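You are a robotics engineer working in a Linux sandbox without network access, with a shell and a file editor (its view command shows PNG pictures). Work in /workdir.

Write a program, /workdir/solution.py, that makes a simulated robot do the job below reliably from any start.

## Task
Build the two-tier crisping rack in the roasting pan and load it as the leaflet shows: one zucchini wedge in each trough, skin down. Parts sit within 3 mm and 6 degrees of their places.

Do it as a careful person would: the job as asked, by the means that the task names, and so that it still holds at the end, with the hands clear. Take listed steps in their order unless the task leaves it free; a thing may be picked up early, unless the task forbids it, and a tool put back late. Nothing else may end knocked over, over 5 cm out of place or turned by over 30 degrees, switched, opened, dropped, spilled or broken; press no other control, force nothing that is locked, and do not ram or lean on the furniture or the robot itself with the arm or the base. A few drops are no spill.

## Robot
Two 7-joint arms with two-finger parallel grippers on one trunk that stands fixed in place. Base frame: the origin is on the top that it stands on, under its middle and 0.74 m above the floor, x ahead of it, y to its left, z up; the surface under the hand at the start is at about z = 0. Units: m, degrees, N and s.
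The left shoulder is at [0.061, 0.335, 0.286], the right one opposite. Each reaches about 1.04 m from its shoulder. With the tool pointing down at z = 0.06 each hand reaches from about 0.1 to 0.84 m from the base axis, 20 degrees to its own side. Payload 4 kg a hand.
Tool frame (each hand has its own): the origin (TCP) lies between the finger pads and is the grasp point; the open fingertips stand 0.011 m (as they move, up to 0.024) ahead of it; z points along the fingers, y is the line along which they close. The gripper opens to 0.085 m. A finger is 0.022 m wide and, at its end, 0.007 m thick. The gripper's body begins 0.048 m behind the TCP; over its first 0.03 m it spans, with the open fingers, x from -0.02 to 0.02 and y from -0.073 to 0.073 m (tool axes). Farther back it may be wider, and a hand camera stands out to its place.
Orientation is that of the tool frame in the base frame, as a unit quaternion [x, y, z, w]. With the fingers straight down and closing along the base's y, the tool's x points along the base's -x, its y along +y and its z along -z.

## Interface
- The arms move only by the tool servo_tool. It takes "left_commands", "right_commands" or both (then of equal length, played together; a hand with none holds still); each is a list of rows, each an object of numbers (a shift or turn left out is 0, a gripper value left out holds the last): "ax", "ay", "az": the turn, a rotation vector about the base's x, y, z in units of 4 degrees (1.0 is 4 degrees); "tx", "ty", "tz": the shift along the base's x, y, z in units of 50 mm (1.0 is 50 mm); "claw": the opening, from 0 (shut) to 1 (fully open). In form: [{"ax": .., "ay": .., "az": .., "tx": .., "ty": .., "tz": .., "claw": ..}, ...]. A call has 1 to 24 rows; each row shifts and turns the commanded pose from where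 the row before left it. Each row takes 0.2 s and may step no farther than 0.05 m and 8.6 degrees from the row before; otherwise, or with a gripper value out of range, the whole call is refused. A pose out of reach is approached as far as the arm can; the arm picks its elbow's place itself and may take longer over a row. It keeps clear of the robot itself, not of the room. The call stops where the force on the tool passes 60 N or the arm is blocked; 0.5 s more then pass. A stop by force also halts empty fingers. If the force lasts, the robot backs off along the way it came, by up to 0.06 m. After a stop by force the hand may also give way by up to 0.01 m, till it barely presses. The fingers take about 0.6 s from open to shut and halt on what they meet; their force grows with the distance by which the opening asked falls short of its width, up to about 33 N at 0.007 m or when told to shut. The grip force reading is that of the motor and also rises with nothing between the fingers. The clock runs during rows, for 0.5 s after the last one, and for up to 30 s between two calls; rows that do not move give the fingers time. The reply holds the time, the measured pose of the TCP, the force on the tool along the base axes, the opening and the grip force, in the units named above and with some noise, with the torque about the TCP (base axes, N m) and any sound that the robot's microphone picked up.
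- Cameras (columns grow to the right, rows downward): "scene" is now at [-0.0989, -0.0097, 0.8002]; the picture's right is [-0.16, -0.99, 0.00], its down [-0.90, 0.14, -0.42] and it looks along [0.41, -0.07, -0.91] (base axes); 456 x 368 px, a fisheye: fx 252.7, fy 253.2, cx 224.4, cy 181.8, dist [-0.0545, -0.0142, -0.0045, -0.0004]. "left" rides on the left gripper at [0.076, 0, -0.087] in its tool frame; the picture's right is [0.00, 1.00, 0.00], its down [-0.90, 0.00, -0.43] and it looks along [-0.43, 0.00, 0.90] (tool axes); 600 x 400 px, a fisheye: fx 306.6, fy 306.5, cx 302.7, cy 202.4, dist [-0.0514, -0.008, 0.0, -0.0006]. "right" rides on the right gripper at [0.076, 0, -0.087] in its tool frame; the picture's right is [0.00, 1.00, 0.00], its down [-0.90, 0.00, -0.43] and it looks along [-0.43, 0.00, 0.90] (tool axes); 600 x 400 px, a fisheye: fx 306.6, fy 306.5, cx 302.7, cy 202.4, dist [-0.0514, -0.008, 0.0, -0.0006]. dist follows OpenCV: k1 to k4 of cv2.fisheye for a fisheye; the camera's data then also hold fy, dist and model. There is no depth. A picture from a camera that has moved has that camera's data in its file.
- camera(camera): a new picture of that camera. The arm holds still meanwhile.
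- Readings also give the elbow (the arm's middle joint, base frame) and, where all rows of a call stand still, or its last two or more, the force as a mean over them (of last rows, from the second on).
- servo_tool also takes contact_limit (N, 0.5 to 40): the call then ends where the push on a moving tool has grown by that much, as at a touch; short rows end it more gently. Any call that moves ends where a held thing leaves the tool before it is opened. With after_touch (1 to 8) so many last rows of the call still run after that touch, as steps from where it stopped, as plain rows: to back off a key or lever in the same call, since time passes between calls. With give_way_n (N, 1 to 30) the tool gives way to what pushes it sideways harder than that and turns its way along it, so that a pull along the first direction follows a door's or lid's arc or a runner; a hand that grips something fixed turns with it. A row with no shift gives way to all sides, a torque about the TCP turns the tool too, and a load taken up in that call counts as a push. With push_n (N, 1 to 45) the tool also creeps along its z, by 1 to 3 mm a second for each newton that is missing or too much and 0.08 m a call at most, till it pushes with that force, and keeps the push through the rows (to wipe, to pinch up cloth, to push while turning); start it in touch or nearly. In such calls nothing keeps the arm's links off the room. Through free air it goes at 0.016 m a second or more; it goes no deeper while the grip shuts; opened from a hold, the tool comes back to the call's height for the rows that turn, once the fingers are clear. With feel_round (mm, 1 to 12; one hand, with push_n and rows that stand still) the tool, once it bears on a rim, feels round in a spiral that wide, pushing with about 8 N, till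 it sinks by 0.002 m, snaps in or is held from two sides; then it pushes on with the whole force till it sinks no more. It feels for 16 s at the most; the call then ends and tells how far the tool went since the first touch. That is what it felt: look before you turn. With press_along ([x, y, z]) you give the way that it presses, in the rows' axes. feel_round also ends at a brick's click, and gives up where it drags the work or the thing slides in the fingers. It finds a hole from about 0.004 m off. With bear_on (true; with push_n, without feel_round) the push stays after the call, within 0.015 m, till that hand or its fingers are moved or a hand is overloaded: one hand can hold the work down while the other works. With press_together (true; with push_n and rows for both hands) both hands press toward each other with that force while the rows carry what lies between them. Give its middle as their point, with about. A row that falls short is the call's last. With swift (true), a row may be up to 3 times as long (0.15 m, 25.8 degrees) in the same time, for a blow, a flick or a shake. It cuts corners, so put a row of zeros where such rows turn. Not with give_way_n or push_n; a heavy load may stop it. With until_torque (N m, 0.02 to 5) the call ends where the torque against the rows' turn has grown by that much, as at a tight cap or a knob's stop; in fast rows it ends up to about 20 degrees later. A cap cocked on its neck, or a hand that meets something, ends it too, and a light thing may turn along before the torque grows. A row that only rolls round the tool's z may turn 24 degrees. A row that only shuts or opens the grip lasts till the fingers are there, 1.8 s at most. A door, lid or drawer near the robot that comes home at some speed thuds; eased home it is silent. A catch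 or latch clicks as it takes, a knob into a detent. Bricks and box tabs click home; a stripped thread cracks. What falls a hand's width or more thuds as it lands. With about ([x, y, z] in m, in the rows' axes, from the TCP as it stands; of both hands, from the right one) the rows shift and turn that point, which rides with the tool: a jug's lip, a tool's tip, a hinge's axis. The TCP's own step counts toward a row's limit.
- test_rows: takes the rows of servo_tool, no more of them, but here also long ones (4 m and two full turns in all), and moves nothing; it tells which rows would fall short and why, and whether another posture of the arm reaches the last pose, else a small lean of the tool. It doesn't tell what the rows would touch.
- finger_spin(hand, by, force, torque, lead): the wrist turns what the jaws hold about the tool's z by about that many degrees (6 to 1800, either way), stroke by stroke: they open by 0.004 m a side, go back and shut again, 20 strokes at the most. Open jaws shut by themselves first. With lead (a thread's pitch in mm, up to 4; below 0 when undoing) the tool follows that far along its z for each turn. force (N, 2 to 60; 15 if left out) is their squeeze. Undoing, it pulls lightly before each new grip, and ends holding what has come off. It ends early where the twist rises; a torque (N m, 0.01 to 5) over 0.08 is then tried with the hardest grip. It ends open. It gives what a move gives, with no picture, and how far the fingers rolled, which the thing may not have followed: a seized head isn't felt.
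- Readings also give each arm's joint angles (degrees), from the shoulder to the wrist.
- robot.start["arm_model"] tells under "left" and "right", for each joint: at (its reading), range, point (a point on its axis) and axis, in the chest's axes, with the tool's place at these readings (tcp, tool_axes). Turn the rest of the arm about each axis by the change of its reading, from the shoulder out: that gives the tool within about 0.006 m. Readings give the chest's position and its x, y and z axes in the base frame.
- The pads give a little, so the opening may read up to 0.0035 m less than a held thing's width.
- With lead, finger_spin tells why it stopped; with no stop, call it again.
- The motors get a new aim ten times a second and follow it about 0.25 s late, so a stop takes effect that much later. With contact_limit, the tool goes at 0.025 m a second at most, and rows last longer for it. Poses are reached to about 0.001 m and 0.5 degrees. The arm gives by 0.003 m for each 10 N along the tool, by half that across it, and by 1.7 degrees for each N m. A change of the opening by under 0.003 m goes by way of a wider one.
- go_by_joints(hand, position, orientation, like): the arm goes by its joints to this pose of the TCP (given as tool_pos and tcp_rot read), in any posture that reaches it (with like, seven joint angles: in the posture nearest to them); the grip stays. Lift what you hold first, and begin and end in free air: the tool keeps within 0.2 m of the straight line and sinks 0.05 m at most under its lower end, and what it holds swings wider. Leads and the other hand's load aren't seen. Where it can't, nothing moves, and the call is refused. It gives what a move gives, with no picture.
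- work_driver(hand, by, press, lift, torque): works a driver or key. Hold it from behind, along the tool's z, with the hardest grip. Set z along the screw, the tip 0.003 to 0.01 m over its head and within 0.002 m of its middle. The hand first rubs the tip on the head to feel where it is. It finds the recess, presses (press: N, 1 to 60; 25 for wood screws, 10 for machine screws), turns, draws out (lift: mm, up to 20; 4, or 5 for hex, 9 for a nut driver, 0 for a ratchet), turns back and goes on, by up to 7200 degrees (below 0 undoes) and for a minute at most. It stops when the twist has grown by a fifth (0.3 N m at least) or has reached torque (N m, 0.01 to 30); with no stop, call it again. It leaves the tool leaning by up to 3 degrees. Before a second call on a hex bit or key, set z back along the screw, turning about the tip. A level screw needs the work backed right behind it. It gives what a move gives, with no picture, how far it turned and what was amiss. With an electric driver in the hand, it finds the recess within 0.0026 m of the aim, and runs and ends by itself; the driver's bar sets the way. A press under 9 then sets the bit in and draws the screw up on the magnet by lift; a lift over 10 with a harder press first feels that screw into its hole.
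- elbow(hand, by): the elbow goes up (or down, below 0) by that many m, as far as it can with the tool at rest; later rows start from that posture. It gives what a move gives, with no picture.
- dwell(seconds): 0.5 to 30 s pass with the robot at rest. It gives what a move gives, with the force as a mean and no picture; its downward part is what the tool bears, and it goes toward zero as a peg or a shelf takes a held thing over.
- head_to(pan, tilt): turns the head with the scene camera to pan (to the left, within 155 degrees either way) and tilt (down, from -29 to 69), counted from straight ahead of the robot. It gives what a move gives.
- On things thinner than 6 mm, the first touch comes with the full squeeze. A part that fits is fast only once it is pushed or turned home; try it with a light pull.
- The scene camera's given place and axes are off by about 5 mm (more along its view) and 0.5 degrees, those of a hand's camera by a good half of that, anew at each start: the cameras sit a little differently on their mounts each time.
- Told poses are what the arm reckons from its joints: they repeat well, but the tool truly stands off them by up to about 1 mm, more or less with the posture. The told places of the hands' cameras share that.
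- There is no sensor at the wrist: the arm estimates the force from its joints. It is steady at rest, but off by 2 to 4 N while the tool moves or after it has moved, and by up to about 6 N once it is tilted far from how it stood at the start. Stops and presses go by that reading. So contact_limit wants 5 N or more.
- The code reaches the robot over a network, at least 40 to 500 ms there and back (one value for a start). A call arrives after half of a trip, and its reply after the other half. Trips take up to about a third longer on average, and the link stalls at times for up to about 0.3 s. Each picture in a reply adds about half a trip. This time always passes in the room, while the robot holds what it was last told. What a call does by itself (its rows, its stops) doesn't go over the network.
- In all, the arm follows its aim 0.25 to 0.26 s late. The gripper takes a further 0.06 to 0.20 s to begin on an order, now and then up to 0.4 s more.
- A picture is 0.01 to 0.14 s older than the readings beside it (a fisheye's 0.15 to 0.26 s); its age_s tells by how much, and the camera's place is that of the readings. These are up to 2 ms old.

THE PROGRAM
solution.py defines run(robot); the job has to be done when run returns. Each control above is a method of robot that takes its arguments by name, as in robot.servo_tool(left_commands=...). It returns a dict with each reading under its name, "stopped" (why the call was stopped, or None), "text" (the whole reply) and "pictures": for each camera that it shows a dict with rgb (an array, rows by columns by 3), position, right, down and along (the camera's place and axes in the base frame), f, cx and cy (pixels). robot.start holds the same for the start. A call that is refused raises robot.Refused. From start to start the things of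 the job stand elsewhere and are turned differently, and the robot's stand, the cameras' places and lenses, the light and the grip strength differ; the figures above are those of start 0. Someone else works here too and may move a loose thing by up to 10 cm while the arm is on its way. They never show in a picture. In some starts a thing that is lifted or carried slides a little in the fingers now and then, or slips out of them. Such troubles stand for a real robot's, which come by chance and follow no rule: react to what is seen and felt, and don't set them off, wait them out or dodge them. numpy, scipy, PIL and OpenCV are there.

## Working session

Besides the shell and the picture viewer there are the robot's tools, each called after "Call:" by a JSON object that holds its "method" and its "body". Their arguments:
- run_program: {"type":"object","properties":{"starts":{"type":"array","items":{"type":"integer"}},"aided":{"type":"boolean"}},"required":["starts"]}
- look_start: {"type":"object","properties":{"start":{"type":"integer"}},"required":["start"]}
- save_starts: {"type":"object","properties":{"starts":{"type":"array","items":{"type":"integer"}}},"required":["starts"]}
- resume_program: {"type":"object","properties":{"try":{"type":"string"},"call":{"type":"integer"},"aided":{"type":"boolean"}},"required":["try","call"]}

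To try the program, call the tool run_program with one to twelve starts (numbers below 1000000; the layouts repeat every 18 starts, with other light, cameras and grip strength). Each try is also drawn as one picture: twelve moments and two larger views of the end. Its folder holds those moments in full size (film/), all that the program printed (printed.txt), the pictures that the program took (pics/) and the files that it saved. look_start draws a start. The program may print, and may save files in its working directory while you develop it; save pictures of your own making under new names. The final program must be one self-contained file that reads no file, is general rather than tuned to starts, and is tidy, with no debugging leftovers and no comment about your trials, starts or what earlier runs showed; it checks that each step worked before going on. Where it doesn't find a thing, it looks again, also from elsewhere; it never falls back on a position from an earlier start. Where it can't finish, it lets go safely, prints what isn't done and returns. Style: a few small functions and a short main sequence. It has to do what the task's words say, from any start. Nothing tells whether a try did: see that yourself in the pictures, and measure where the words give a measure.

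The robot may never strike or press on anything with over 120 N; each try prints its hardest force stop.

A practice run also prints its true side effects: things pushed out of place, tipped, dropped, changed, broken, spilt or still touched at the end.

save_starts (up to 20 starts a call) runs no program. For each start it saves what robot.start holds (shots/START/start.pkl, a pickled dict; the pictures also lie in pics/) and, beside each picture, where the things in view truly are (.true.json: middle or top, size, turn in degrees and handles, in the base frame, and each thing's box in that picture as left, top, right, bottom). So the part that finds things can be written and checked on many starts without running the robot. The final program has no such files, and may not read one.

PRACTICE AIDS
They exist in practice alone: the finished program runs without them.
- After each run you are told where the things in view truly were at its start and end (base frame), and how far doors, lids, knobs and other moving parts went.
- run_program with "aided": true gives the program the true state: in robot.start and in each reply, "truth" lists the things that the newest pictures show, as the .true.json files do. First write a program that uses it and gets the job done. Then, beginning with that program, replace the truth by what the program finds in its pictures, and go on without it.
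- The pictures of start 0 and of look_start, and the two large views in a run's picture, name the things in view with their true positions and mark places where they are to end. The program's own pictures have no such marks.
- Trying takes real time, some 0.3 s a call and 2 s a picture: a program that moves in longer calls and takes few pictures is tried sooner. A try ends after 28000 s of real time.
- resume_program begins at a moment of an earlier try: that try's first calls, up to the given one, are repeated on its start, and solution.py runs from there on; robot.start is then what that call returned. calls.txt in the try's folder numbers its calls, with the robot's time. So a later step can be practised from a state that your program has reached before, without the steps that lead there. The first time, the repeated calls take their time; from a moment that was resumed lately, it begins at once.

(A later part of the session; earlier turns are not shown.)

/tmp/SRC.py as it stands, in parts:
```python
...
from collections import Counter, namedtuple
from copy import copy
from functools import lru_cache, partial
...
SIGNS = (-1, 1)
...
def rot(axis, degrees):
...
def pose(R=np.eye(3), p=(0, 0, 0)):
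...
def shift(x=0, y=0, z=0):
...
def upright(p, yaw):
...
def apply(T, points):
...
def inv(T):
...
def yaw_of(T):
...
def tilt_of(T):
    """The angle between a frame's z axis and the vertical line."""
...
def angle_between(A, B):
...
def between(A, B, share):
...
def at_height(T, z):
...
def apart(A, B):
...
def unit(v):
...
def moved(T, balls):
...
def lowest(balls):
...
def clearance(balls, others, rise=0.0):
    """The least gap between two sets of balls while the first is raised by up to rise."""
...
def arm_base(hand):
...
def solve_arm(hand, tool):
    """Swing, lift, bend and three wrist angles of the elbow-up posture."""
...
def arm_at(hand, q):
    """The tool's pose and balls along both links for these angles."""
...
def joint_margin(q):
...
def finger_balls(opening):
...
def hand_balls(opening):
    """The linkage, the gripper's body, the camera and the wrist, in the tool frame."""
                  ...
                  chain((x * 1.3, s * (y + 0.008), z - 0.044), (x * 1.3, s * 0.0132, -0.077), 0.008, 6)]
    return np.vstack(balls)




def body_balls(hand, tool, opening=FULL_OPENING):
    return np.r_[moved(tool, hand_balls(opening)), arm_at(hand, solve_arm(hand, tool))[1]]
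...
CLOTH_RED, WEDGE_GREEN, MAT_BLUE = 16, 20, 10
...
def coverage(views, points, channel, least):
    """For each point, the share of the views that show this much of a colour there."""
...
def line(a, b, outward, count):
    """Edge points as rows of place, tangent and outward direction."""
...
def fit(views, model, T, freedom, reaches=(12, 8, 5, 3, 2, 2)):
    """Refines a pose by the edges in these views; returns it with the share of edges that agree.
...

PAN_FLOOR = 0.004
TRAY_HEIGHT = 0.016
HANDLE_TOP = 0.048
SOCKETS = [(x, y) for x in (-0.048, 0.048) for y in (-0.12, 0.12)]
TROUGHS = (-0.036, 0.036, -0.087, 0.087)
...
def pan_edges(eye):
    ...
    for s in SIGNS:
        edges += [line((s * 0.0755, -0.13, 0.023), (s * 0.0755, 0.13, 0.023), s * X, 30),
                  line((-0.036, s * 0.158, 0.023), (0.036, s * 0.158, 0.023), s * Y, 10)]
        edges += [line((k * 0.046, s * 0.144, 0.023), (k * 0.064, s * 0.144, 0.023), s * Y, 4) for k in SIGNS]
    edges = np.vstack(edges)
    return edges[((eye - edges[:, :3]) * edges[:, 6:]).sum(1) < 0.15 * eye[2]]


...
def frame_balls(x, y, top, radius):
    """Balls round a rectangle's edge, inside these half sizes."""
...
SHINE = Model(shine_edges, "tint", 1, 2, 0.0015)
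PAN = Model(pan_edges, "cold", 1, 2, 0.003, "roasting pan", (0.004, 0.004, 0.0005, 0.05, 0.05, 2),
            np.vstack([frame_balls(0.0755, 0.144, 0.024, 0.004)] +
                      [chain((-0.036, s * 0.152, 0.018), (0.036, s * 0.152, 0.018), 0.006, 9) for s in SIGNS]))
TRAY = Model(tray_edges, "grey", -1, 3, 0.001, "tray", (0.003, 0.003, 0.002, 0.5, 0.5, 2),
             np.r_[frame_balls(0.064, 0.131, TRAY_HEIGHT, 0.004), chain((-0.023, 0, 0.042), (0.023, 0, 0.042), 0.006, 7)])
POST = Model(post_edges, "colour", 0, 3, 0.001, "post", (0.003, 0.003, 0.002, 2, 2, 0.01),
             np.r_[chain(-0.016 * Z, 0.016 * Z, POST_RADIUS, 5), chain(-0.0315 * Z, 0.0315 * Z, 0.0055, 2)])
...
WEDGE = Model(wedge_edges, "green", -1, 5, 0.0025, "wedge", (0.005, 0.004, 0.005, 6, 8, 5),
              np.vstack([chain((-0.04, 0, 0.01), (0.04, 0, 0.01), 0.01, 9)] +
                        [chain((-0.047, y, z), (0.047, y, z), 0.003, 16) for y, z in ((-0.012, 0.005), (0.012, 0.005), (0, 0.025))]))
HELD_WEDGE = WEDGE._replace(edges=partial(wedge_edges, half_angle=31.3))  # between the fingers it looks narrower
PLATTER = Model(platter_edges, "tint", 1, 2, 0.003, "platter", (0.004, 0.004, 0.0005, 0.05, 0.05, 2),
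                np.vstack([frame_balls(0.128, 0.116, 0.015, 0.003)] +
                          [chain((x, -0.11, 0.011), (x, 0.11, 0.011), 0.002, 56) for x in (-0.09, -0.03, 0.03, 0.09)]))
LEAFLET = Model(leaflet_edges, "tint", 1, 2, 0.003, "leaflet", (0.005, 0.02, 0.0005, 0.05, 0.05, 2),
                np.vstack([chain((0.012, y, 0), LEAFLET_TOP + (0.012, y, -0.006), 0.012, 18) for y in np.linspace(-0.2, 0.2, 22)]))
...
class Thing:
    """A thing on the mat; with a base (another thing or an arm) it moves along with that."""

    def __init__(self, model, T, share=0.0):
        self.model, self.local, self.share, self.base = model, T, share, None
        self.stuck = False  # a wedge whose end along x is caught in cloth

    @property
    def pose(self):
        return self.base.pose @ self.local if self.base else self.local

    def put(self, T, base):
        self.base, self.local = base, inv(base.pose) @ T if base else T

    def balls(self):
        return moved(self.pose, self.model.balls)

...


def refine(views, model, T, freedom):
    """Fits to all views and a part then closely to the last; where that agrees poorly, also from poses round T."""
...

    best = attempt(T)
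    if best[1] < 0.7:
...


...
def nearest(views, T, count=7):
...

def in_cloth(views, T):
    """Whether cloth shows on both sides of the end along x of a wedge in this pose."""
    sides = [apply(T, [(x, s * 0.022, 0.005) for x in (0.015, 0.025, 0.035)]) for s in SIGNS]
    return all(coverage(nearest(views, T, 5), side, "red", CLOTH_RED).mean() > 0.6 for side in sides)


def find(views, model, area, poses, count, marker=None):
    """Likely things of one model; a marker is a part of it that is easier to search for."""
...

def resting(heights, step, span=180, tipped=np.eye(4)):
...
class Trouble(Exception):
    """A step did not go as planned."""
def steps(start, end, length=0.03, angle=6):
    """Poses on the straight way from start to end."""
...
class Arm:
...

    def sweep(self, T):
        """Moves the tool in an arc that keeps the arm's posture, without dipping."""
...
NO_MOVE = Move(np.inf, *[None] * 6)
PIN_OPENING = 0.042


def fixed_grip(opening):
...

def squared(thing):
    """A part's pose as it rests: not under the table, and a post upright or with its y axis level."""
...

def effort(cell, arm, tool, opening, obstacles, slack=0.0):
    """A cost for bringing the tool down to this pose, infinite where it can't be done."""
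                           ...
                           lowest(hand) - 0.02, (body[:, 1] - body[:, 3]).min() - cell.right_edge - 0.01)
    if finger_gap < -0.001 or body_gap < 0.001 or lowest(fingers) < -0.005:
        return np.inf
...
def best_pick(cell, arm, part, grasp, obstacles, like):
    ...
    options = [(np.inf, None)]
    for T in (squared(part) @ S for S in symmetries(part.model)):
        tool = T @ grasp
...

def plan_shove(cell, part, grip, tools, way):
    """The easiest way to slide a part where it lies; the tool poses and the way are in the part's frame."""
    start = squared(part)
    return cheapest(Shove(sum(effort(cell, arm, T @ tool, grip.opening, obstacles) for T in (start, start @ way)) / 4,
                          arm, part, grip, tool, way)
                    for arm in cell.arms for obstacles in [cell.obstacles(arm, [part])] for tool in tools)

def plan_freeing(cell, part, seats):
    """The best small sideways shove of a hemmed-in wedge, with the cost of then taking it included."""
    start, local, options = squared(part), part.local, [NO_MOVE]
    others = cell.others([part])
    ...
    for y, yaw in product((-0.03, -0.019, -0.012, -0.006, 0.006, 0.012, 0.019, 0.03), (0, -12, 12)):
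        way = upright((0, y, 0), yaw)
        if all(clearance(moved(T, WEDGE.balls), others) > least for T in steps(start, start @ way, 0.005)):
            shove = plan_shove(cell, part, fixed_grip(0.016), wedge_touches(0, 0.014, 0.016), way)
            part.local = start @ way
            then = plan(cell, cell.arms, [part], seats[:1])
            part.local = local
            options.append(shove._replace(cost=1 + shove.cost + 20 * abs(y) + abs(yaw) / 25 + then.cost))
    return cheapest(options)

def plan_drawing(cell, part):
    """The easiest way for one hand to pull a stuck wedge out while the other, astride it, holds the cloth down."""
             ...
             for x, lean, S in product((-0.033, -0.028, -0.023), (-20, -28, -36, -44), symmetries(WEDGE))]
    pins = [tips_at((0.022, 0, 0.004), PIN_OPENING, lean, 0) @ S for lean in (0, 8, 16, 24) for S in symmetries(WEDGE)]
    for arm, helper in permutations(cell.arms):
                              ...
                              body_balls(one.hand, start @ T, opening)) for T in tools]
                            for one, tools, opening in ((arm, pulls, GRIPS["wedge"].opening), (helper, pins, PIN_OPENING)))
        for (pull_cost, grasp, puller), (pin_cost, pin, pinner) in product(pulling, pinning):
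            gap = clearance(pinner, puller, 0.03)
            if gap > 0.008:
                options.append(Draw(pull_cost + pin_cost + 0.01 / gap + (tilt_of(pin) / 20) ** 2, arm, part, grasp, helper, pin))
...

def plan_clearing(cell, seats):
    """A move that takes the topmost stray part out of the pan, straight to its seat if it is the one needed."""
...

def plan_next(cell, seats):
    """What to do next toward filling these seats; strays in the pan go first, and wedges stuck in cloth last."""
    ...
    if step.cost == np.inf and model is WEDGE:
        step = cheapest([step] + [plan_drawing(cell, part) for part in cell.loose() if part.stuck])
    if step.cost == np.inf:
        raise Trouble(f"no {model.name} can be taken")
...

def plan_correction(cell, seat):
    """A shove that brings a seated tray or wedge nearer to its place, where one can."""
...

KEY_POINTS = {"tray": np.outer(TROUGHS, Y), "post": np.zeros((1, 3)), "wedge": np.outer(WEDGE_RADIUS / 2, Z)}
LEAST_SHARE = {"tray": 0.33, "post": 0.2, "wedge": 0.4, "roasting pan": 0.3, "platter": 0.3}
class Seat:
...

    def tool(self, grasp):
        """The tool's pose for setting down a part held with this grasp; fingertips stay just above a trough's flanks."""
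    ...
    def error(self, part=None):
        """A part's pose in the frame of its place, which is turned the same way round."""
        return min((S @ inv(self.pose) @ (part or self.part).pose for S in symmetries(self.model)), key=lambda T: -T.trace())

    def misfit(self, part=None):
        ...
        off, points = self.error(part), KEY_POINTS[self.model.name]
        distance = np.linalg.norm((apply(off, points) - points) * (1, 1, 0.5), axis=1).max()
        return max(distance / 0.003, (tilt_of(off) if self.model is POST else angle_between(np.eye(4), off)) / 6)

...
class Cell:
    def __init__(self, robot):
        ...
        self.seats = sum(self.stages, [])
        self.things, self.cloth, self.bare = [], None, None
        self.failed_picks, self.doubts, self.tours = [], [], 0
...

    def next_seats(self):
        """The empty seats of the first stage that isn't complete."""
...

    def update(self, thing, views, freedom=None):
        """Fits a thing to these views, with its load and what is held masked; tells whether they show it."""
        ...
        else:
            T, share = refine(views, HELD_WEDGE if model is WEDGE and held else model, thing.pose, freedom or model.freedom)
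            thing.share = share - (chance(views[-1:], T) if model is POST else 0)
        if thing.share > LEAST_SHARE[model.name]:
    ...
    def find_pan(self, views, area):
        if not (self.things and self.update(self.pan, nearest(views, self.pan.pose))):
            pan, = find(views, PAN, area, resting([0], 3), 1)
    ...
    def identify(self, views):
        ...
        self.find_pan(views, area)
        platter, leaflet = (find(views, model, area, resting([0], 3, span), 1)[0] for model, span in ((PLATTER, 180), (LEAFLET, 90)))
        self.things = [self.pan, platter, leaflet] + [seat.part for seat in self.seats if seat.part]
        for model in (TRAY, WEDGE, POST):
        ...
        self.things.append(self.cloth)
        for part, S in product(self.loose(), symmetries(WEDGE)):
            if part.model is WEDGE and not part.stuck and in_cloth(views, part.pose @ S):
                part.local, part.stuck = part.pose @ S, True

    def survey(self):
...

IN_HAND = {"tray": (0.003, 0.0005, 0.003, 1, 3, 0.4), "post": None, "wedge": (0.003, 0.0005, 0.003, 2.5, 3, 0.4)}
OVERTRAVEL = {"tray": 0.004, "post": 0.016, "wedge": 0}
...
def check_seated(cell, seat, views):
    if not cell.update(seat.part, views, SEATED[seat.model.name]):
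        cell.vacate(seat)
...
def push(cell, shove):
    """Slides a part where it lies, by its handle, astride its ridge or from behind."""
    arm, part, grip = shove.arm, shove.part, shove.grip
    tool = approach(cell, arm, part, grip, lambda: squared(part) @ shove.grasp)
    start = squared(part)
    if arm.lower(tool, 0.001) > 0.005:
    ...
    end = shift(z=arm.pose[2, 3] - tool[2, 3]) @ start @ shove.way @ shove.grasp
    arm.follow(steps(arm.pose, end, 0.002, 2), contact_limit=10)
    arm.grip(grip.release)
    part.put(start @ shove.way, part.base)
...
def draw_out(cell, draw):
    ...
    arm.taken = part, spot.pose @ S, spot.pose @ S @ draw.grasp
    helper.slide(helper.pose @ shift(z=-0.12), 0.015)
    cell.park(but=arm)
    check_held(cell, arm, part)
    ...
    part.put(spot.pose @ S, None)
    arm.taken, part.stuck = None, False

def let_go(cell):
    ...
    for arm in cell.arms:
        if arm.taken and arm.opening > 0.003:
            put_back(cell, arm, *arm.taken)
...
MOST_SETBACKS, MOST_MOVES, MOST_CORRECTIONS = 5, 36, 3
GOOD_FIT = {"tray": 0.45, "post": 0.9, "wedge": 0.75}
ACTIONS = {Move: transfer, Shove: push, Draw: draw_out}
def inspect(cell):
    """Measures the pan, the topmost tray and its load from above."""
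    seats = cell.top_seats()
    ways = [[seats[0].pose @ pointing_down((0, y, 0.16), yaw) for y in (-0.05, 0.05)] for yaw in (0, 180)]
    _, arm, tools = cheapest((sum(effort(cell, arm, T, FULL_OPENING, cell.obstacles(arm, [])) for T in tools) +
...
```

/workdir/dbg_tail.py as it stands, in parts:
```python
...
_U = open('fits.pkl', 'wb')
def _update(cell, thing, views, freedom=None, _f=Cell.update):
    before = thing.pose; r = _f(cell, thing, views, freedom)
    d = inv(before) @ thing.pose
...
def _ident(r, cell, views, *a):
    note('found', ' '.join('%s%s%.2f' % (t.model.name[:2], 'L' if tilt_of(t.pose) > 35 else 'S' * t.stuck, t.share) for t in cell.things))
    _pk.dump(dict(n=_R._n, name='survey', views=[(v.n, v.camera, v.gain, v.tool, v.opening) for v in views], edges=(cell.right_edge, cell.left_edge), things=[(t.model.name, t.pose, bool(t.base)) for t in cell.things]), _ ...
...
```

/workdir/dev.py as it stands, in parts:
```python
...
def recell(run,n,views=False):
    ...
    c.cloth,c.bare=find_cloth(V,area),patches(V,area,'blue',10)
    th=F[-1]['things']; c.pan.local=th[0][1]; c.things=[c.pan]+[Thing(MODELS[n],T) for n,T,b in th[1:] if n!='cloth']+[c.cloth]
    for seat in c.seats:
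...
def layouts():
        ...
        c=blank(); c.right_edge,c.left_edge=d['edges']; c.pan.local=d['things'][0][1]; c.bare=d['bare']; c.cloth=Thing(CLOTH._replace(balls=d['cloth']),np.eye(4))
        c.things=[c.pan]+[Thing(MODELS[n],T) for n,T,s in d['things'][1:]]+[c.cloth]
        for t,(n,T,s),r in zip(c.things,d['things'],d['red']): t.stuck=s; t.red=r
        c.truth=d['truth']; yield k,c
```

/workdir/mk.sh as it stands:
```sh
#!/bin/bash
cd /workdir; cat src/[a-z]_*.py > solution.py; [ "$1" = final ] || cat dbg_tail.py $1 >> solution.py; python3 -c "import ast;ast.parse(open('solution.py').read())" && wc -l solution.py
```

```bash
cd /workdir && rm -rf src_v3 && cp -r src src_v3 && cat ed.py && cat > e_1.py <<'E'
from ed import *
rep('a','''    return np.vstack(balls)




def body''','''    return np.vstack(balls)


def body''')
rep('c','''        edges += [line((s * 0.0755, -0.13, 0.023), (s * 0.0755, 0.13, 0.023), s * X, 30),
                  line((-0.036, s * 0.158, 0.023), (0.036, s * 0.158, 0.023), s * Y, 10)]
        edges += [line((k * 0.046, s * 0.144, 0.023), (k * 0.064, s * 0.144, 0.023), s * Y, 4) for k in SIGNS]
    edges = np.vstack(edges)
    return edges[((eye - edges[:, :3]) * edges[:, 6:]).sum(1) < 0.15 * eye[2]]
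''','''        edges += [line((s * 0.0762, -0.13, 0.023), (s * 0.0762, 0.13, 0.023), s * X, 30),
                  line((-0.036, s * 0.1576, 0.023), (0.036, s * 0.1576, 0.023), s * Y, 14)]
        edges += [line((k * 0.046, s * 0.1433, 0.023), (k * 0.064, s * 0.1433, 0.023), s * Y, 4) for k in SIGNS]
    edges = np.vstack(edges)
    slant = ((eye - edges[:, :3]) * edges[:, 6:]).sum(1) / eye[2]
    return edges[(slant > -1) & (slant < 0.15)]
''',
'"roasting pan", (0.004, 0.004, 0.0005, 0.05, 0.05, 2)','"roasting pan", (0.004, 0.004, 0, 0, 0, 2)',
'"platter", (0.004, 0.004, 0.0005, 0.05, 0.05, 2)','"platter", (0.004, 0.004, 0, 0, 0, 2)',
'"leaflet", (0.005, 0.02, 0.0005, 0.05, 0.05, 2)','"leaflet", (0.005, 0.02, 0, 0, 0, 2)',
'PAN_FLOOR = 0.004\n','PAN_FLOOR, PLATTER_FLOOR, PLATTER_RIM = 0.004, 0.0055, 0.015\n',
'frame_balls(0.128, 0.116, 0.015, 0.003)','frame_balls(0.128, 0.116, PLATTER_RIM, 0.003)',
'22)]))\n\n\nCLOTH','22)]))\nCLOTH')
cut('e','def refine(','    best = attempt(T)','''def refine(views, model, T, freedom, last):
    """Fits to all views, then closely to each of the last one or two; where that agrees poorly, also from poses round T."""
    def attempt(start):
        rough, _ = fit(views, model, start, freedom)
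        poses, shares = zip(*(fit([view], model, rough, np.minimum(freedom, [0.0005] * 3 + [0.1] * 3), (2, 2))
                              for view in views[-last:]))
        return between(poses[0], poses[-1], 0.5), max(shares)

''')
cut('e','def in_cloth(','def find(views','''def in_cloth(views, T):
    """Whether cloth shows round the end along x of a wedge in this pose."""
    points = [(x, s * 0.022, 0.005) for x in (0.025, 0.035, 0.045) for s in SIGNS] + [(0.056, y, 0.005) for y in (-0.01, 0, 0.01)]
    return coverage(nearest(views, T, 5), apply(T, points), "red", CLOTH_RED).mean() > 0.3


''')
rep('f','''    def sweep(self, T):''','''    def home_in(self, T):
        """Takes up what a move to T has left over."""
        for _ in range(3):
            if not self.stopped and (apart(self.pose, T) > 0.0003 or angle_between(self.pose, T) > 0.2):
                self.follow([T])

    def sweep(self, T):''')
# planning
cut('g','def squared(','def effort(','''def levelled(T):
    """The pose rolled about its x axis till its y axis is level."""
    across = unit(np.cross(Z, T[:3, 0]))
    return pose(np.c_[T[:3, 0], across, np.cross(T[:3, 0], across)], T[:3, 3])


def squared(cell, part):
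    """A part's pose as it rests: not sunk into the ground, and a post upright or with its y axis level."""
    T = shift(z=max(0, -0.001 - cell.height(part.balls()))) @ part.pose
    if part.model is POST:
        return upright(T[:3, 3], 0) if tilt_of(T) < 30 else levelled(T @ pose(rot(Y, -90))) @ pose(rot(Y, 90))
    return T


def footprint(wedge):
    return upright(wedge.pose[:3, 3] * [1, 1, 0], yaw_of(wedge.pose))


def level_way(start, x, y, z, yaw):
    """The way in a part's own frame for a shift and turn that are counted as if it lay level."""
    level = upright(start[:3, 3], yaw_of(start))
    return inv(start) @ level @ upright((x, y, z), yaw) @ inv(level) @ start


''')
rep('g','lowest(fingers) < -0.005','cell.height(fingers) + slack < -0.003',
'(squared(part) @ S for','(squared(cell, part) @ S for',
'    start = squared(part)\n    return cheapest(Shove','    start = squared(cell, part)\n    return cheapest(Shove',
'''    start, local, options = squared(part), part.local, [NO_MOVE]''','''    start, options = squared(cell, part), [NO_MOVE]''',
'way = upright((0, y, 0), yaw)\n','way = level_way(start, 0, y, 0, yaw)\n',
'''            part.local = start @ way
            then = plan(cell, cell.arms, [part], seats[:1])
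            part.local = local
''','''            with part.supposed(levelled(start @ way)):
                then = plan(cell, cell.arms, [part], seats[:1])
''')
cut('g','def plan_drawing(','    pins = ','''def pulls(cell, part):
    """Tool poses for pinching a stuck wedge near its free end, in the frame of its footprint."""
    options = []
    for x, lean, S in product((-0.033, -0.028, -0.023), range(-20, -61, -8), symmetries(WEDGE)):
        under = apply(part.pose, x * X)
        z = under[2] - min(0.005, cell.height(np.array([(*under, 0)])))
        options.append(tips_at((x, 0, z), 0.031, lean, down_to(0, lean)) @ S)
    return options


def plan_drawing(cell, part):
    """The easiest way for one hand to pull a stuck wedge out while the other, astride it, holds the cloth down."""
    start, options = footprint(part), [NO_MOVE]
''')
rep('g','pins = [tips_at((0.022, 0, 0.004)','pins = [tips_at((0.03, 0, 0.004)',
'((arm, pulls, GRIPS["wedge"].opening), (helper, pins, PIN_OPENING)))','((arm, pulls(cell, part), GRIPS["wedge"].opening),\n                                                        (helper, pins, PIN_OPENING)))',
'''            gap = clearance(pinner, puller, 0.03)
''','''            gap = clearance(pinner, puller, 0.03) if pull_cost + pin_cost < np.inf else 0
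''',
'def plan_clearing(','''def plan_towing(cell, part):
    """The best short tow of a stuck wedge, cloth and all, to where both hands reach it."""
    start, options = squared(cell, part), [NO_MOVE]
    tools = [inv(start) @ footprint(part) @ tool for tool in pulls(cell, part)]
    for x, y, yaw in product(np.arange(0.03, 0.12, 0.015), (-0.03, -0.015, 0, 0.015, 0.03), (-30, -15, 0, 15, 30)):
        way = level_way(start, -x, y, max(PLATTER_RIM + 0.007 - start[2, 3], 0), yaw)
        with part.supposed(at_height(start @ way, PLATTER_RIM)):
            then = plan_drawing(cell, part) if clearance(part.balls(), cell.others([part, cell.cloth])) > 0 else NO_MOVE
        if then.arm:
            tow = plan_shove(cell, part, GRIPS["wedge"], tools, way)
            options.append(tow._replace(cost=tow.cost + then.cost + 100 * np.hypot(x, y)))
    return cheapest(options)


def plan_clearing(''',
'''        step = cheapest([step] + [plan_drawing(cell, part) for part in cell.loose() if part.stuck])
''','''        for part, planner in product([part for part in cell.loose() if part.stuck], (plan_drawing, plan_towing)):
            step = step if step.cost < np.inf else planner(cell, part)
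''')
rep('e','''    def balls(self):''','''    @contextmanager
    def supposed(self, T):
        """Lets a loose thing be in another pose for a while."""
        actual, self.local = self.local, T
        yield
        self.local = actual

    def balls(self):''')
rep('a','from copy import copy','from contextlib import contextmanager\nfrom copy import copy')
# cell
rep('h','''{"tray": np.outer(TROUGHS, Y),''','''{"tray": np.c_[SOCKETS, np.zeros(4)],''',
'''    def tool(self, grasp):''','''    @property
    def ideal(self):
        """The place in the pan if all parts under it sit exactly."""
        return self.base.ideal @ self.offset if self.base else self.part.pose

    def tool(self, grasp):''',
'S @ inv(self.pose) @ (part','S @ inv(self.ideal) @ (part',
'''in the frame of its place, which''','''in the frame of its ideal place, which''',
'''        distance = np.linalg.norm((apply(off, points) - points) * (1, 1, 0.5), axis=1).max()
        return max(distance / 0.003, (tilt''','''        x, y, z = abs(apply(off, points) - points).T
        return max(*np.hypot(x, y) / 0.003, *z / 0.006, (tilt''',
'self.things, self.cloth, self.bare = [], None, None','self.things, self.platter, self.cloth, self.bare = [], None, None, None',
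'''    def next_seats(self):''','''    def height(self, balls):
        """How far these balls are above the mat or the platter's floor."""
        on_platter = (abs(apply(inv(self.platter.pose), balls[:, :3])[:, :2]) < (0.124, 0.112)).all(1)
        return (balls[:, 2] - balls[:, 3] - PLATTER_FLOOR * on_platter).min()

    def next_seats(self):''',
'def update(self, thing, views, freedom=None):','def update(self, thing, views, freedom=None, last=1):',
'''            T, share = refine(views, HELD_WEDGE if model is WEDGE and held else model, thing.pose, freedom or model.freedom)
''','''            T, share = refine(views, HELD_WEDGE if model is WEDGE and held else model, thing.pose, freedom or model.freedom,
                              2 if model is PAN else last)
''',
'self.update(self.pan, nearest(views, self.pan.pose))','self.update(self.pan, nearest(views, self.pan.pose)[::-1])',
'''        platter, leaflet = (find(views, model, area, resting([0], 3, span), 1)[0] for model, span in ((PLATTER, 180), (LEAFLET, 90)))
        self.things = [self.pan, platter, leaflet]''','''        self.platter, = find(views, PLATTER, area, resting([0], 3), 1)
        leaflet, = find(views, LEAFLET, area, resting([0], 3, 90), 1)
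        self.things = [self.pan, self.platter, leaflet]''')
rep('i','(0.003, 0.0005, 0.003, 2.5, 3, 0.4)}','(0.003, 0.0005, 0.003, 0, 3, 0.4)}',
'lambda: squared(part) @ shove.grasp)\n    start = squared(part)','lambda: squared(cell, part) @ shove.grasp)\n    start = squared(cell, part)',
'''    arm.follow(steps(arm.pose, end, 0.002, 2), contact_limit=10)
''','''    raised = at_height(arm.pose, end[2, 3])
    arm.follow(steps(arm.pose, raised, 0.002) + steps(raised, end, 0.002, 2), contact_limit=10)
    arm.home_in(end)
''',
'''    """Slides a part where it lies, by its handle, astride its ridge or from behind."""''','''    """Slides a part where it lies: by its handle or end, astride its ridge or from behind."""''',
'''    if not cell.update(seat.part, views, SEATED[seat.model.name]):''','''    if not cell.update(seat.part, views, SEATED[seat.model.name], 2 if seat.model is TRAY else 1):''',
'    helper.slide(helper.pose @ shift(z=-0.12), 0.015)\n','    helper.follow(steps(helper.pose, helper.pose @ shift(z=-0.12), 0.015))\n',
'if arm.taken and arm.opening > 0.003:','if arm.taken and arm.opening > GRIPS[arm.taken[0].model.name].squeeze + 0.001:',
'for y in (-0.05, 0.05)] for yaw','for y in (-0.115, 0.115)] for yaw',
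'GOOD_FIT = {"tray": 0.45, "post": 0.9, "wedge": 0.75}','GOOD_FIT = {"tray": 0.45, "post": 0.9, "wedge": 0.72}',
'''Measures the pan, the topmost tray and its load from above.''','''Measures the pan, the topmost tray and its load from above either end.''')
rep('dbg_tail.py','def _update(cell, thing, views, freedom=None, _f=Cell.update):','def _update(cell, thing, views, freedom=None, last=1, _f=Cell.update):','r = _f(cell, thing, views, freedom)','r = _f(cell, thing, views, freedom, last)')
rep('dev.py','c.things=[c.pan]+[Thing(MODELS[n],T) for n,T,s in d[\'things\'][1:]]+[c.cloth]','c.things=[c.pan]+[Thing(MODELS[n],T) for n,T,s in d[\'things\'][1:]]+[c.cloth]; c.platter=c.things[1]',
"for n,T,b in th[1:] if n!='cloth']+[c.cloth]","for n,T,b in th[1:] if n!='cloth']+[c.cloth]; c.platter=c.things[1]")
E
python3 e_1.py && ./mk.sh && cat > t69.py <<'E'
from dev import *
# each wedge alone: what would be done
for k,c in layouts():
    if sys.argv[1:] and str(k) not in sys.argv[1:]: continue
    ws=[p for p in c.loose() if p.model is WEDGE]
    for p in ws:
        m=np.mean(p.red,axis=1); p.stuck=m.max()>0.3
        if p.stuck and m.argmax()==0: p.local=p.local@pose(rot(Z,180))
    tray=[p for p in c.loose() if p.model is TRAY][0]; c.seats[0].take(tray,c.seats[0].pose); seats=c.next_seats()
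    rest=[t for t in c.things if t.model is not WEDGE]; s=''
    for p in ws:
        c.things=rest+[p]; t0=time.time()
        try: st=plan_next(c,seats)
        except Trouble: s+=' NONE(%.2f,%.2f)'%tuple(p.pose[:2,3]); continue
        if type(st) is Move: s+=' %.1f%s'%(st.cost,'' if st.seat.base else 'detour')
        elif type(st) is Shove: s+=' %s(%s %.1f %s %d %.0fs)'%('Tow' if p.stuck else 'Shove',st.arm.hand[0],st.cost,(st.way[:3,3]*1000).round().astype(int).tolist(),yaw_of(st.way),time.time()-t0)
        else: s+=' Draw(%s %.1f lean %d pin %d)'%(st.arm.hand[0],st.cost,tilt_of(st.grasp),tilt_of(st.pin))
    print('L%d'%k,s,flush=True)
E
time python3 t69.py
```

```text
import sys
def rep(f,*pairs):
    p='/workdir/'+(f if '.' in f else [x for x in __import__('glob').glob('src/%s_*.py'%f)][0]); s=open(p).read()
    for a,b in zip(pairs[::2],pairs[1::2]):
        assert s.count(a)==1,(f,s.count(a),a[:70]); s=s.replace(a,b)
    open(p,'w').write(s)
def cut(f,start,end,new):
    "replace from start up to (not including) end; end None = to the file's end"
    p='/workdir/'+(f if '.' in f else [x for x in __import__('glob').glob('src/%s_*.py'%f)][0]); s=open(p).read()
    assert s.count(start)==1,(f,s.count(start),start); i=s.index(start); j=len(s) if end is None else s.index(end,i+1)
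    open(p,'w').write(s[:i]+new+s[j:])
1620 solution.py
L0  1.2 0.7 0.8 0.5 0.8 0.6 Draw(r 3.2 lean 27 pin 15) 0.5
L1  0.7 2.9 0.9 0.3 0.3 1.0 2.3 Shove(l 6.4 [0, 19, 0] 0 4s)
L2  1.0 0.7 0.7 0.8 1.3 3.7 Shove(r 5.3 [0, 12, 0] 0 5s) 0.8
L3  0.4 4.7 1.3 3.2 0.3 0.7 0.6 Shove(l 5.3 [0, 19, -1] 0 4s)
L4  1.0 3.4 1.1 2.0 1.8 NONE(0.35,0.74) 0.9 2.0
L5  0.5 0.3 0.7 0.5 0.4 Shove(l 6.7 [0, 19, -1] 0 4s) 0.6 Draw(r 2.5 lean 27 pin 15)
L6  Tow(l 9.9 [-32, -29, 9] -29 3s) 0.6 1.9 2.4 0.4 0.7 0.9 0.6
L7  Shove(r 6.9 [0, -6, 0] -11 2s) 1.8 6.2 0.9 0.6 Draw(r 3.8 lean 36 pin 7) 1.0 Shove(l 4.5 [0, 12, -1] 0 3s)
L8  1.0 1.2 5.7 1.4 0.6 2.4 1.4 2.4
L9  0.4 0.5 0.9 NONE(0.14,0.24) 0.7 0.9 Draw(r 3.5 lean 27 pin 15) Shove(r 4.2 [0, 12, 0] 0 5s)
L10  1.1 1.4 1.0 0.7 1.9 0.7 0.9 NONE(0.29,0.75)
L11  1.4 0.9 0.5 NONE(0.25,0.69) 0.5 1.9 1.5 4.9
L12  0.4 0.4 2.1 0.7 0.4 1.7 1.5 4.5
L13  0.5 1.2 0.5 Shove(l 4.2 [0, 19, 0] 0 5s) 0.5 0.8 0.8 Draw(r 2.0 lean 27 pin 7)
L14  0.5 0.5 0.7 6.1 2.8 2.9 1.6 Shove(l 4.7 [0, 12, 0] 0 3s)
L15  2.3 1.6 0.9 0.6 0.9 2.8 1.6 0.7
L16  0.7 0.6 2.7 0.9 0.8 0.5 0.9 1.3
L17  2.2 0.7 Shove(l 3.9 [0, 19, -1] 0 4s) 0.7 0.6 0.6 2.2 0.7
real	2m6.900s
user	2m3.581s
sys	0m3.334s
```

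```bash
cd /workdir && cat >> dev.py <<'E'
def why(cell, arm, tool, opening, obstacles):
    q = solve_arm(arm.hand, tool)
    fingers, hand = moved(tool, finger_balls(opening)), moved(tool, hand_balls(opening)); links = arm_at(arm.hand, q)[1]; body = np.r_[hand, links]
    return 'q %s marg %.0f/%.0f fing %.1f body %.1f self %.1f low %.1f floor %.1f'%(q.round().astype(int).tolist(),joint_margin(q), joint_margin(solve_arm(arm.hand, shift(z=0.06) @ tool)),1000*clearance(fingers, obstacles, 0.1),1000*clearance(body, obstacles, 0.1),1000*clearance(hand, np.r_[arm_base(arm.hand), links[:7]]),1000*(lowest(hand)-0.02),1000*cell.height(fingers))
def lay(k):
    c=dict(layouts())[k]
    for p in c.loose():
        if p.model is WEDGE:
            m=np.mean(p.red,axis=1); p.stuck=m.max()>0.3
            if p.stuck and m.argmax()==0: p.local=p.local@pose(rot(Z,180))
    return c
E
cat > t70.py <<'E'
from dev import *
c=lay(10); p=[p for p in c.loose() if p.stuck][0]; c.things=[t for t in c.things if t.model is not WEDGE]+[p]
L,R=c.arms; start=squared(c,p); print(start[:3,3],c.platter.pose[:3,3],yaw_of(c.platter.pose))
for x in (0.06,0.09,0.105):
    way=level_way(start,-x,0,0.01,0)
    with p.supposed(at_height(start@way,PLATTER_RIM)):
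        print(x,clearance(p.balls(),c.others([p,c.cloth])))
        for T in pulls(c,p)[8:12]:
            print('  ',round(tilt_of(T)),why(c,R,footprint(p)@T,0.036,c.obstacles(R,[p,c.cloth])))
c=lay(9); p=[p for p in c.loose() if p.model is WEDGE and p.pose[0,3]<0.15][0]; c.things=[t for t in c.things if t.model is not WEDGE]+[p]; print(p.pose[:3,3],yaw_of(p.pose),p.stuck)
for a in c.arms:
  for g,_ in grasps(WEDGE)[28:31]:
    for S in symmetries(WEDGE): print(a.hand,why(c,a,squared(c,p)@S@g,0.036,c.obstacles(a,[p])))
E
python3 t70.py; grep -E "PICK wedge|SHOVE wedge" runs/030_start9/notes.txt | cut -c1-140 | head -9
```

```text
[0.2906 0.7495 0.0075] [0.3197 0.5748 0.0008] 0.21839614664452286
0.06 -0.00039535406600730346
   52 q [72, 94, 0, 22, 37, -29] marg -14/-14 fing 18.0 body 26.3 self 100.0 low 14.9 floor 12.2
   52 q [72, 94, 0, 22, 37, 151] marg -14/-14 fing 18.0 body 2.9 self 100.0 low -3.4 floor 12.2
   60 q [72, 90, 19, 50, 20, -58] marg 5/9 fing 17.8 body 11.4 self 100.0 low 5.2 floor 12.0
   60 q [72, 90, 19, 50, 20, 122] marg 5/9 fing 17.8 body -16.3 self 100.0 low -23.0 floor 12.0
0.09 -0.006298864988677856
   52 q [72, 85, 21, 33, 26, -41] marg 7/9 fing 17.6 body 26.4 self 100.0 low 14.9 floor 12.2
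   52 q [72, 85, 21, 33, 26, 139] marg 7/9 fing 17.6 body 2.8 self 100.0 low -3.4 floor 12.2
   60 q [71, 82, 37, 82, 16, -92] marg 4/5 fing 17.4 body 11.5 self 100.0 low 5.2 floor 12.0
   60 q [71, 82, 37, 82, 16, 88] marg 4/5 fing 17.4 body -16.5 self 100.0 low -23.0 floor 12.0
0.105 -0.00867906384879678
   52 q [71, 81, 31, 41, 22, -50] marg 10/13 fing 17.4 body 26.4 self 100.0 low 14.9 floor 12.2
   52 q [71, 81, 31, 41, 22, 130] marg 10/13 fing 17.4 body 0.6 self 100.0 low -3.4 floor 12.2
   60 q [71, 79, 44, 96, 16, -106] marg 4/4 fing 17.2 body 11.5 self 100.0 low 5.2 floor 12.0
   60 q [71, 79, 44, 96, 16, 74] marg 4/4 fing 17.2 body -11.5 self 100.0 low -23.0 floor 12.0
[ 0.1424  0.2379 -0.0006] 79.31556593640018 False
left q [-42, 37, 166, -174, 23, 53] marg -64/-17 fing 17.4 body 12.2 self -9.9 low 15.3 floor -0.4
left q [-42, 37, 166, -174, 23, -127] marg -64/-17 fing 17.4 body 12.2 self -9.9 low 15.3 floor -0.4
left q [-55, 33, 161, 165, 10, 61] marg -55/-13 fing 17.7 body 3.1 self 8.0 low 15.5 floor 0.3
left q [-24, 44, 171, -165, 36, -116] marg -55/-19 fing 17.2 body 22.4 self -29.7 low 14.6 floor -0.2
left q [-24, 44, 171, -165, 36, 64] marg -55/-19 fing 17.2 body 22.4 self -29.7 low 14.6 floor -0.2
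left q [-55, 33, 161, 165, 10, -119] marg -55/-13 fing 17.7 body 3.1 self 14.5 low 15.5 floor 0.3
right q [81, 54, 76, 3, 52, 0] marg 39/39 fing 17.4 body -20.6 self 100.0 low 15.3 floor -0.4
right q [81, 54, 76, 3, 52, 180] marg -18/-18 fing 17.4 body 8.8 self 100.0 low 15.3 floor -0.4
right q [81, 50, 86, 3, 39, -1] marg 27/34 fing 17.7 body -12.4 self 100.0 low 15.5 floor 0.3
right q [80, 59, 64, 2, 65, 180] marg -18/-18 fing 17.2 body -8.9 self 100.0 low 14.6 floor -0.2
right q [80, 59, 64, 2, 65, 0] marg 40/40 fing 17.2 body -21.6 self 100.0 low 14.6 floor -0.2
right q [81, 50, 86, 3, 39, 179] marg -17/-18 fing 17.7 body 3.1 self 100.0 low 15.5 floor 0.3
 90   140 PICK wedge left cost 0.4 [0.491, 0.318, 0.008] yaw 23 lean 0 off 0 -> wedge on the lower tray [0.0, -0.087]
119   190 PICK wedge right cost 0.7 [0.261, 0.32, 0.012] yaw 138 lean 0 off 0 -> wedge on the lower tray [0.0, 0.087]
149   248 PICK wedge right cost 2.8 [0.114, 0.063, -0.001] yaw 89 lean 0 off 0 -> wedge on the lower tray [0.0, 0.036]
177   291 PICK wedge right cost 3.0 [0.319, 0.199, 0.012] yaw 133 lean 0 off 0 -> wedge on the lower tray [0.0, -0.036]
436   717 PICK wedge left cost 0.9 [0.41, 0.432, 0.001] yaw -44 lean 7 off 0 -> wedge on the upper tray [0.0, 0.087]
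465   768 PICK wedge right cost 2.6 [0.143, 0.239, -0.002] yaw 78 lean 7 off -30 -> wedge on the upper tray [0.0, -0.087]
494   820 PICK wedge right cost 4.0 [0.27, 0.437, 0.003] yaw 106 lean 14 off -21 -> wedge on the upper tray [0.0, 0.036]
523   871 SHOVE wedge right loose open 0.016 [0.475, 0.208, -0.0] [0.0, 12.0, 0.0] 0
542   906 PICK wedge right cost 3.9 [0.484, 0.21, 0.0] yaw 96 lean 0 off -10 -> wedge on the upper tray [0.0, -0.036]
```

```bash
cd /workdir && cat > e_2.py <<'E'
from ed import *
rep('g','''        with part.supposed(at_height(start @ way, PLATTER_RIM)):
            then = plan_drawing(cell, part) if clearance(part.balls(), cell.others([part, cell.cloth])) > 0 else NO_MOVE
''','''        with part.supposed(footprint(part) @ upright((-x, y, PLATTER_RIM), yaw)):
            free = clearance(part.balls(), cell.others([part, cell.cloth, cell.platter])) > 0.005
            then = plan_drawing(cell, part) if free else NO_MOVE
''')
E
python3 e_2.py; cat > t70.py <<'E'
from dev import *
c=lay(9); p=[p for p in c.loose() if p.model is WEDGE and p.pose[0,3]<0.15][0]; c.things=[t for t in c.things if t.model is not WEDGE]+[p]; print(p.pose[:3,3],yaw_of(p.pose),p.stuck)
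a=c.arms[1]
for g,_ in grasps(WEDGE)[:7]+grasps(WEDGE)[-14:]:
    for S in symmetries(WEDGE):
        T=squared(c,p)@S@g
        if abs(solve_arm('right',T)[5])<90: print(apply(g,Z*0.023).round(3),why(c,a,T,0.036,c.obstacles(a,[p])))
T=squared(c,p)@g; B=body_balls('right',T,0.036); O=c.obstacles(a,[p]); D=cdist(B[:,:3],O[:,:3])-B[:,3,None]-O[:,3]; i,j=np.unravel_index(D.argmin(),D.shape); print(B[i],O[j])
E
python3 t70.py; python3 t69.py 4 10 11
```

```text
[ 0.1424  0.2379 -0.0006] 79.31556593640018 False
[-0.04   0.     0.001] q [81, 50, 86, 3, 46, -1] marg 34/39 fing -10.9 body -10.7 self 100.0 low 16.3 floor 0.6
[-0.04   0.     0.002] q [81, 46, 95, 3, 34, -1] marg 22/30 fing -9.8 body -7.9 self 100.0 low 16.6 floor 1.3
[-0.04   0.     0.002] q [81, 54, 76, 3, 59, 0] marg 39/39 fing -10.0 body -14.5 self 100.0 low 15.7 floor 0.9
[-0.041  0.     0.003] q [81, 43, 103, 5, 21, -2] marg 9/17 fing -10.7 body -10.9 self 100.0 low 15.5 floor 1.6
[-0.039  0.     0.003] q [80, 59, 64, 2, 72, 0] marg 40/34 fing -9.3 body -19.3 self 100.0 low 14.3 floor 1.1
[-0.042  0.     0.004] q [81, 42, 112, 11, 7, -8] marg -5/4 fing -10.7 body -14.0 self 100.0 low 13.8 floor 1.7
[-0.038  0.     0.004] q [80, 66, 52, 2, 85, 0] marg 27/21 fing -7.8 body -16.1 self 100.0 low 12.3 floor 1.2
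[0.03  0.    0.001] q [80, 57, 68, 2, 57, 0] marg 40/40 fing 11.7 body -20.7 self 100.0 low 14.5 floor -1.2
[0.03  0.    0.002] q [81, 53, 78, 3, 43, -1] marg 31/38 fing 12.1 body -21.7 self 100.0 low 14.7 floor -0.5
[0.03  0.    0.002] q [80, 63, 55, 2, 71, 0] marg 40/35 fing 11.4 body -14.9 self 100.0 low 13.8 floor -0.9
[0.029 0.    0.003] q [81, 49, 88, 3, 30, -1] marg 18/25 fing 12.3 body -15.1 self 100.0 low 13.7 floor -0.3
[0.031 0.    0.003] q [80, 70, 39, 2, 86, 0] marg 25/19 fing 11.0 body -17.3 self 100.0 low 12.5 floor -0.8
[0.028 0.    0.004] q [81, 47, 97, 5, 16, -3] marg 4/12 fing 12.9 body -2.4 self 100.0 low 12.0 floor -0.1
[0.032 0.    0.004] q [80, 84, 9, 2, 109, 1] marg -5/-14 fing 10.5 body -18.7 self 100.0 low 10.5 floor -0.6
[0.04  0.    0.001] q [80, 59, 65, 2, 58, 0] marg 40/40 fing 9.8 body -18.0 self 100.0 low 14.2 floor -1.5
[0.04  0.    0.002] q [81, 54, 76, 3, 45, 0] marg 33/39 fing 10.1 body -22.1 self 100.0 low 14.4 floor -0.8
[0.04  0.    0.002] q [80, 65, 51, 2, 73, 0] marg 37/33 fing 9.5 body -16.8 self 100.0 low 13.5 floor -1.2
[0.039 0.    0.003] q [81, 50, 86, 3, 31, -1] marg 19/26 fing 10.4 body -18.7 self 100.0 low 13.4 floor -0.6
[0.041 0.    0.003] q [80, 73, 34, 2, 89, 0] marg 20/16 fing 9.1 body -18.6 self 100.0 low 12.2 floor -1.0
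[0.038 0.    0.004] q [81, 48, 95, 5, 17, -2] marg 5/13 fing 11.0 body -8.3 self 100.0 low 11.7 floor -0.4
[0.042 0.    0.004] q [80, 88, 0, 3, 114, 1] marg -14/-14 fing 8.5 body -18.1 self 100.0 low 10.2 floor -0.9
[0.0978 0.3173 0.0964 0.008 ] [0.06  0.33  0.104 0.05 ]
L4  1.0 3.4 1.1 2.0 1.8 NONE(0.35,0.74) 0.9 2.0
L10  1.1 1.4 1.0 0.7 1.9 0.7 0.9 Tow(l 14.3 [-76, 30, -2] 0 9s)
L11  1.4 0.9 0.5 NONE(0.25,0.69) 0.5 1.9 1.5 4.9
```

```bash
cd /workdir && cat > t70.py <<'E'
from dev import *
for k in (4,11):
    c=lay(k); p=[p for p in c.loose() if p.stuck][0]; c.things=[t for t in c.things if t.model is not WEDGE]+[p]
    L,R=c.arms; start=squared(c,p); print(start[:3,3],yaw_of(start),c.platter.pose[:3,3],yaw_of(c.platter.pose))
    for T in pulls(c,p)[:4]: print('  L',round(tilt_of(T)),why(c,L,footprint(p)@T,0.036,c.obstacles(L,[p])))
    for x,y,yaw in ((0.06,0,15),(0.06,0,30),(0.09,0,0),(0.03,-0.03,30)):
      with p.supposed(footprint(p)@upright((-x,y,PLATTER_RIM),yaw)):
        print(x,y,yaw,plan_drawing(c,p).cost)
        for T in pulls(c,p)[10:11]:
            print('  ',round(tilt_of(T)),why(c,R,footprint(p)@T,0.036,c.obstacles(R,[p,c.cloth])))
V,S=load(RUNS[9]); save('a',mosaic(V,[(0.03,0.1),(0.3,0.5)],0.01,0.001))
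c=lay(9); print([(t.model.name,t.pose[:3,3].round(3)) for t in c.things if apart(t.pose,shift(0.135,0.2))<0.06]); B=c.cloth.balls(); print(B[np.hypot(B[:,0]-0.135,B[:,1]-0.2)<0.04])
E
python3 t70.py
```

```text
[0.3524 0.7355 0.0098] 67.73266005223367 [0.3209 0.5738 0.0009] -0.37925916141708804
  L 20 q [49, 37, 124, 85, 6, -103] marg -6/1 fing -4.3 body 27.4 self 100.0 low 23.3 floor 11.1
  L 20 q [49, 37, 124, 85, 6, 77] marg -6/1 fing -4.3 body 27.4 self 100.0 low 23.3 floor 11.1
  L 28 q [46, 38, 131, 147, 19, -168] marg -37/-1 fing -4.6 body 24.8 self 100.0 low 20.5 floor 11.2
  L 28 q [46, 38, 131, 147, 19, 12] marg -37/-1 fing -4.6 body 24.8 self 100.0 low 20.5 floor 11.2
0.06 0 15 inf
   60 q [71, 88, 23, 47, 13, -52] marg 1/3 fing 1.1 body 9.0 self 100.0 low -1.7 floor 5.2
0.06 0 30 inf
   60 q [65, 98, 0, 50, 38, -61] marg -14/-14 fing 2.1 body 4.6 self 100.0 low -1.7 floor 5.2
0.09 0 0 inf
   60 q [79, 81, 40, -97, 10, 103] marg -2/-2 fing 8.4 body 6.4 self 100.0 low -1.7 floor 5.2
0.03 -0.03 30 inf
   60 q [63, 97, 0, 51, 40, -62] marg -14/-14 fing -1.1 body 9.4 self 100.0 low -1.7 floor 5.2
[0.2483 0.6853 0.0059] 49.175444569267285 [0.3213 0.5215 0.0006] -0.22132158759435153
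  L 20 q [69, 34, 142, -155, 16, 175] marg -45/-5 fing -4.5 body 23.5 self 100.0 low 17.0 floor 4.9
  L 20 q [69, 34, 142, -155, 16, -5] marg -45/-5 fing -4.5 body 23.5 self 100.0 low 17.0 floor 4.9
  L 28 q [73, 39, 149, -161, 36, -174] marg -51/-35 fing -4.9 body 21.5 self 98.1 low 14.3 floor 5.0
  L 28 q [73, 39, 149, -161, 36, 6] marg -51/-35 fing -4.9 body 21.5 self 85.6 low 14.3 floor 5.0
0.06 0 15 inf
   60 q [90, 79, 47, -98, 22, 112] marg 10/10 fing 1.1 body -112.6 self 100.0 low -1.7 floor 5.2
0.06 0 30 inf
   60 q [82, 76, 55, -166, 11, 168] marg -56/-48 fing 4.6 body -31.6 self 100.0 low -1.7 floor 5.2
0.09 0 0 inf
   60 q [97, 84, 33, -74, 42, 98] marg 19/22 fing 19.1 body -48.5 self 100.0 low -1.7 floor 10.7
0.03 -0.03 30 3.02739691260656
   60 q [79, 77, 52, 177, 9, -178] marg -67/-65 fing 6.4 body 6.6 self 100.0 low -1.7 floor 5.2
[('wedge', array([ 0.142,  0.238, -0.001])), ('post', array([0.165, 0.188, 0.048]))]
[]
```

View /workdir/v/a.png

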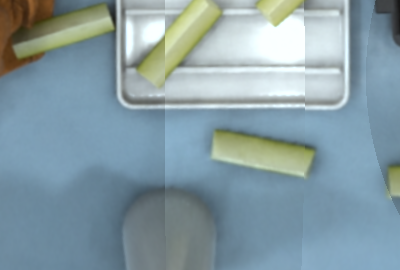

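```bash
cd /workdir && cat > e_3.py <<'E'
from ed import *
rep('e','self.stuck = False  # a wedge whose end along x is caught in cloth','self.in_cloth = 0.0  # for a wedge, how much of its end along x is surrounded by cloth',
'''    """Whether cloth shows round''','''    """How much cloth shows round''','.mean() > 0.3\n','.mean()\n')
rep('h','''        for part, S in product(self.loose(), symmetries(WEDGE)):
            if part.model is WEDGE and not part.stuck and in_cloth(views, part.pose @ S):
                part.local, part.stuck = part.pose @ S, True
''','''        for part in self.loose():
            if part.model is WEDGE:
                part.local = max((part.pose @ S for S in symmetries(WEDGE)), key=partial(in_cloth, views))
                part.in_cloth = in_cloth(views, part.pose)
''')
rep('i','arm.taken, part.stuck = None, False','arm.taken, part.in_cloth = None, 0.0')
rep('g','PIN_OPENING = 0.042\n','PIN_OPENING = 0.042\nTOUCHES_CLOTH, STUCK_IN_CLOTH = 0.3, 0.48\n',
'def plan_shove(cell, part, grip, tools, way):','def plan_shove(cell, part, grip, tools, way, soft=()):',
'for obstacles in [cell.obstacles(arm, [part])] for tool in tools)','for obstacles in [cell.obstacles(arm, [part, *soft])] for tool in tools)',
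'def pulls(cell, part):','def pulls(cell, part, places, leans):',
'product((-0.033, -0.028, -0.023), range(-20, -61, -8), symmetries(WEDGE))','product(places, leans, symmetries(WEDGE))',
'''    pins = [tips''','''    grips = pulls(cell, part, (-0.033, -0.028, -0.023), range(-20, -61, -8))
    pins = [tips''',
'''((arm, pulls(cell, part), GRIPS["wedge"].opening),
                                                        (helper, pins, PIN_OPENING)))''','''((arm, grips, GRIPS["wedge"].opening), (helper, pins, PIN_OPENING)))''',
'for tool in pulls(cell, part)]','for tool in pulls(cell, part, (-0.025, -0.018), (-10, 0, 10))]',
'GRIPS["wedge"], tools, way)\n','GRIPS["wedge"], tools, way, [cell.cloth])\n')
cut('g','def plan_next(','def plan_correction(','''def plan_taking(cell, parts, seats):
    """A move of one of these parts to a seat, else a shove or a detour that prepares one."""
    step = plan(cell, cell.arms, parts, seats)
    if seats[0].model is WEDGE and step.cost > 4.5:
        step = cheapest([step] + [plan_freeing(cell, part, seats) for part in parts])
    return step if step.cost < np.inf else cheapest([step] + [plan_detour(cell, part, seats) for part in parts])


def next_steps(cell, seats):
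    """Steps toward filling these seats, in order of preference: strays in the pan go first, wedges in cloth last."""
    parts = [part for part in cell.loose() if part.model is seats[0].model]
    yield plan_clearing(cell, seats)
    yield plan_taking(cell, [part for part in parts if part.in_cloth < TOUCHES_CLOTH], seats)
    for part in parts:
        if part.in_cloth >= TOUCHES_CLOTH:
            yield plan_drawing(cell, part)
            yield plan_towing(cell, part) if part.in_cloth > STUCK_IN_CLOTH else plan_taking(cell, [part], seats)


def plan_next(cell, seats):
    for step in next_steps(cell, seats):
        if step.cost < np.inf:
            return step
    raise Trouble(f"no {seats[0].model.name} can be taken")


''')
rep('dbg_tail.py',"'S' * t.stuck","'S%d_' % (100 * t.in_cloth) * (t.in_cloth > 0.2)")
rep('dev.py','t.stuck=s; t.red=r','t.red=r','''m=np.mean(p.red,axis=1); p.stuck=m.max()>0.3
            if p.stuck and m.argmax()==0''','''m=np.mean(p.red,axis=1); p.in_cloth=m.max()
            if m.argmax()==0''')
rep('t69.py','p.stuck=m.max()>0.3','p.in_cloth=m.max()','if p.stuck and m','if m',"'Tow' if p.stuck","'Tow' if p.in_cloth>0.48")
E
python3 e_3.py; ./mk.sh; python3 t69.py 4 6 10 11
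```

```text
1630 solution.py
L4  1.0 3.4 1.1 2.0 1.8 1.1 0.9 2.0
L6  0.9 0.6 1.9 2.4 0.4 0.7 0.9 0.6
L10  1.1 1.4 1.0 0.7 1.9 0.7 0.9 Tow(l 13.6 [-76, 30, -2] 0 9s)
L11  1.4 0.9 0.5 Tow(l 7.5 [-31, -29, 16] 29 8s) 0.5 1.9 1.5 4.9
```

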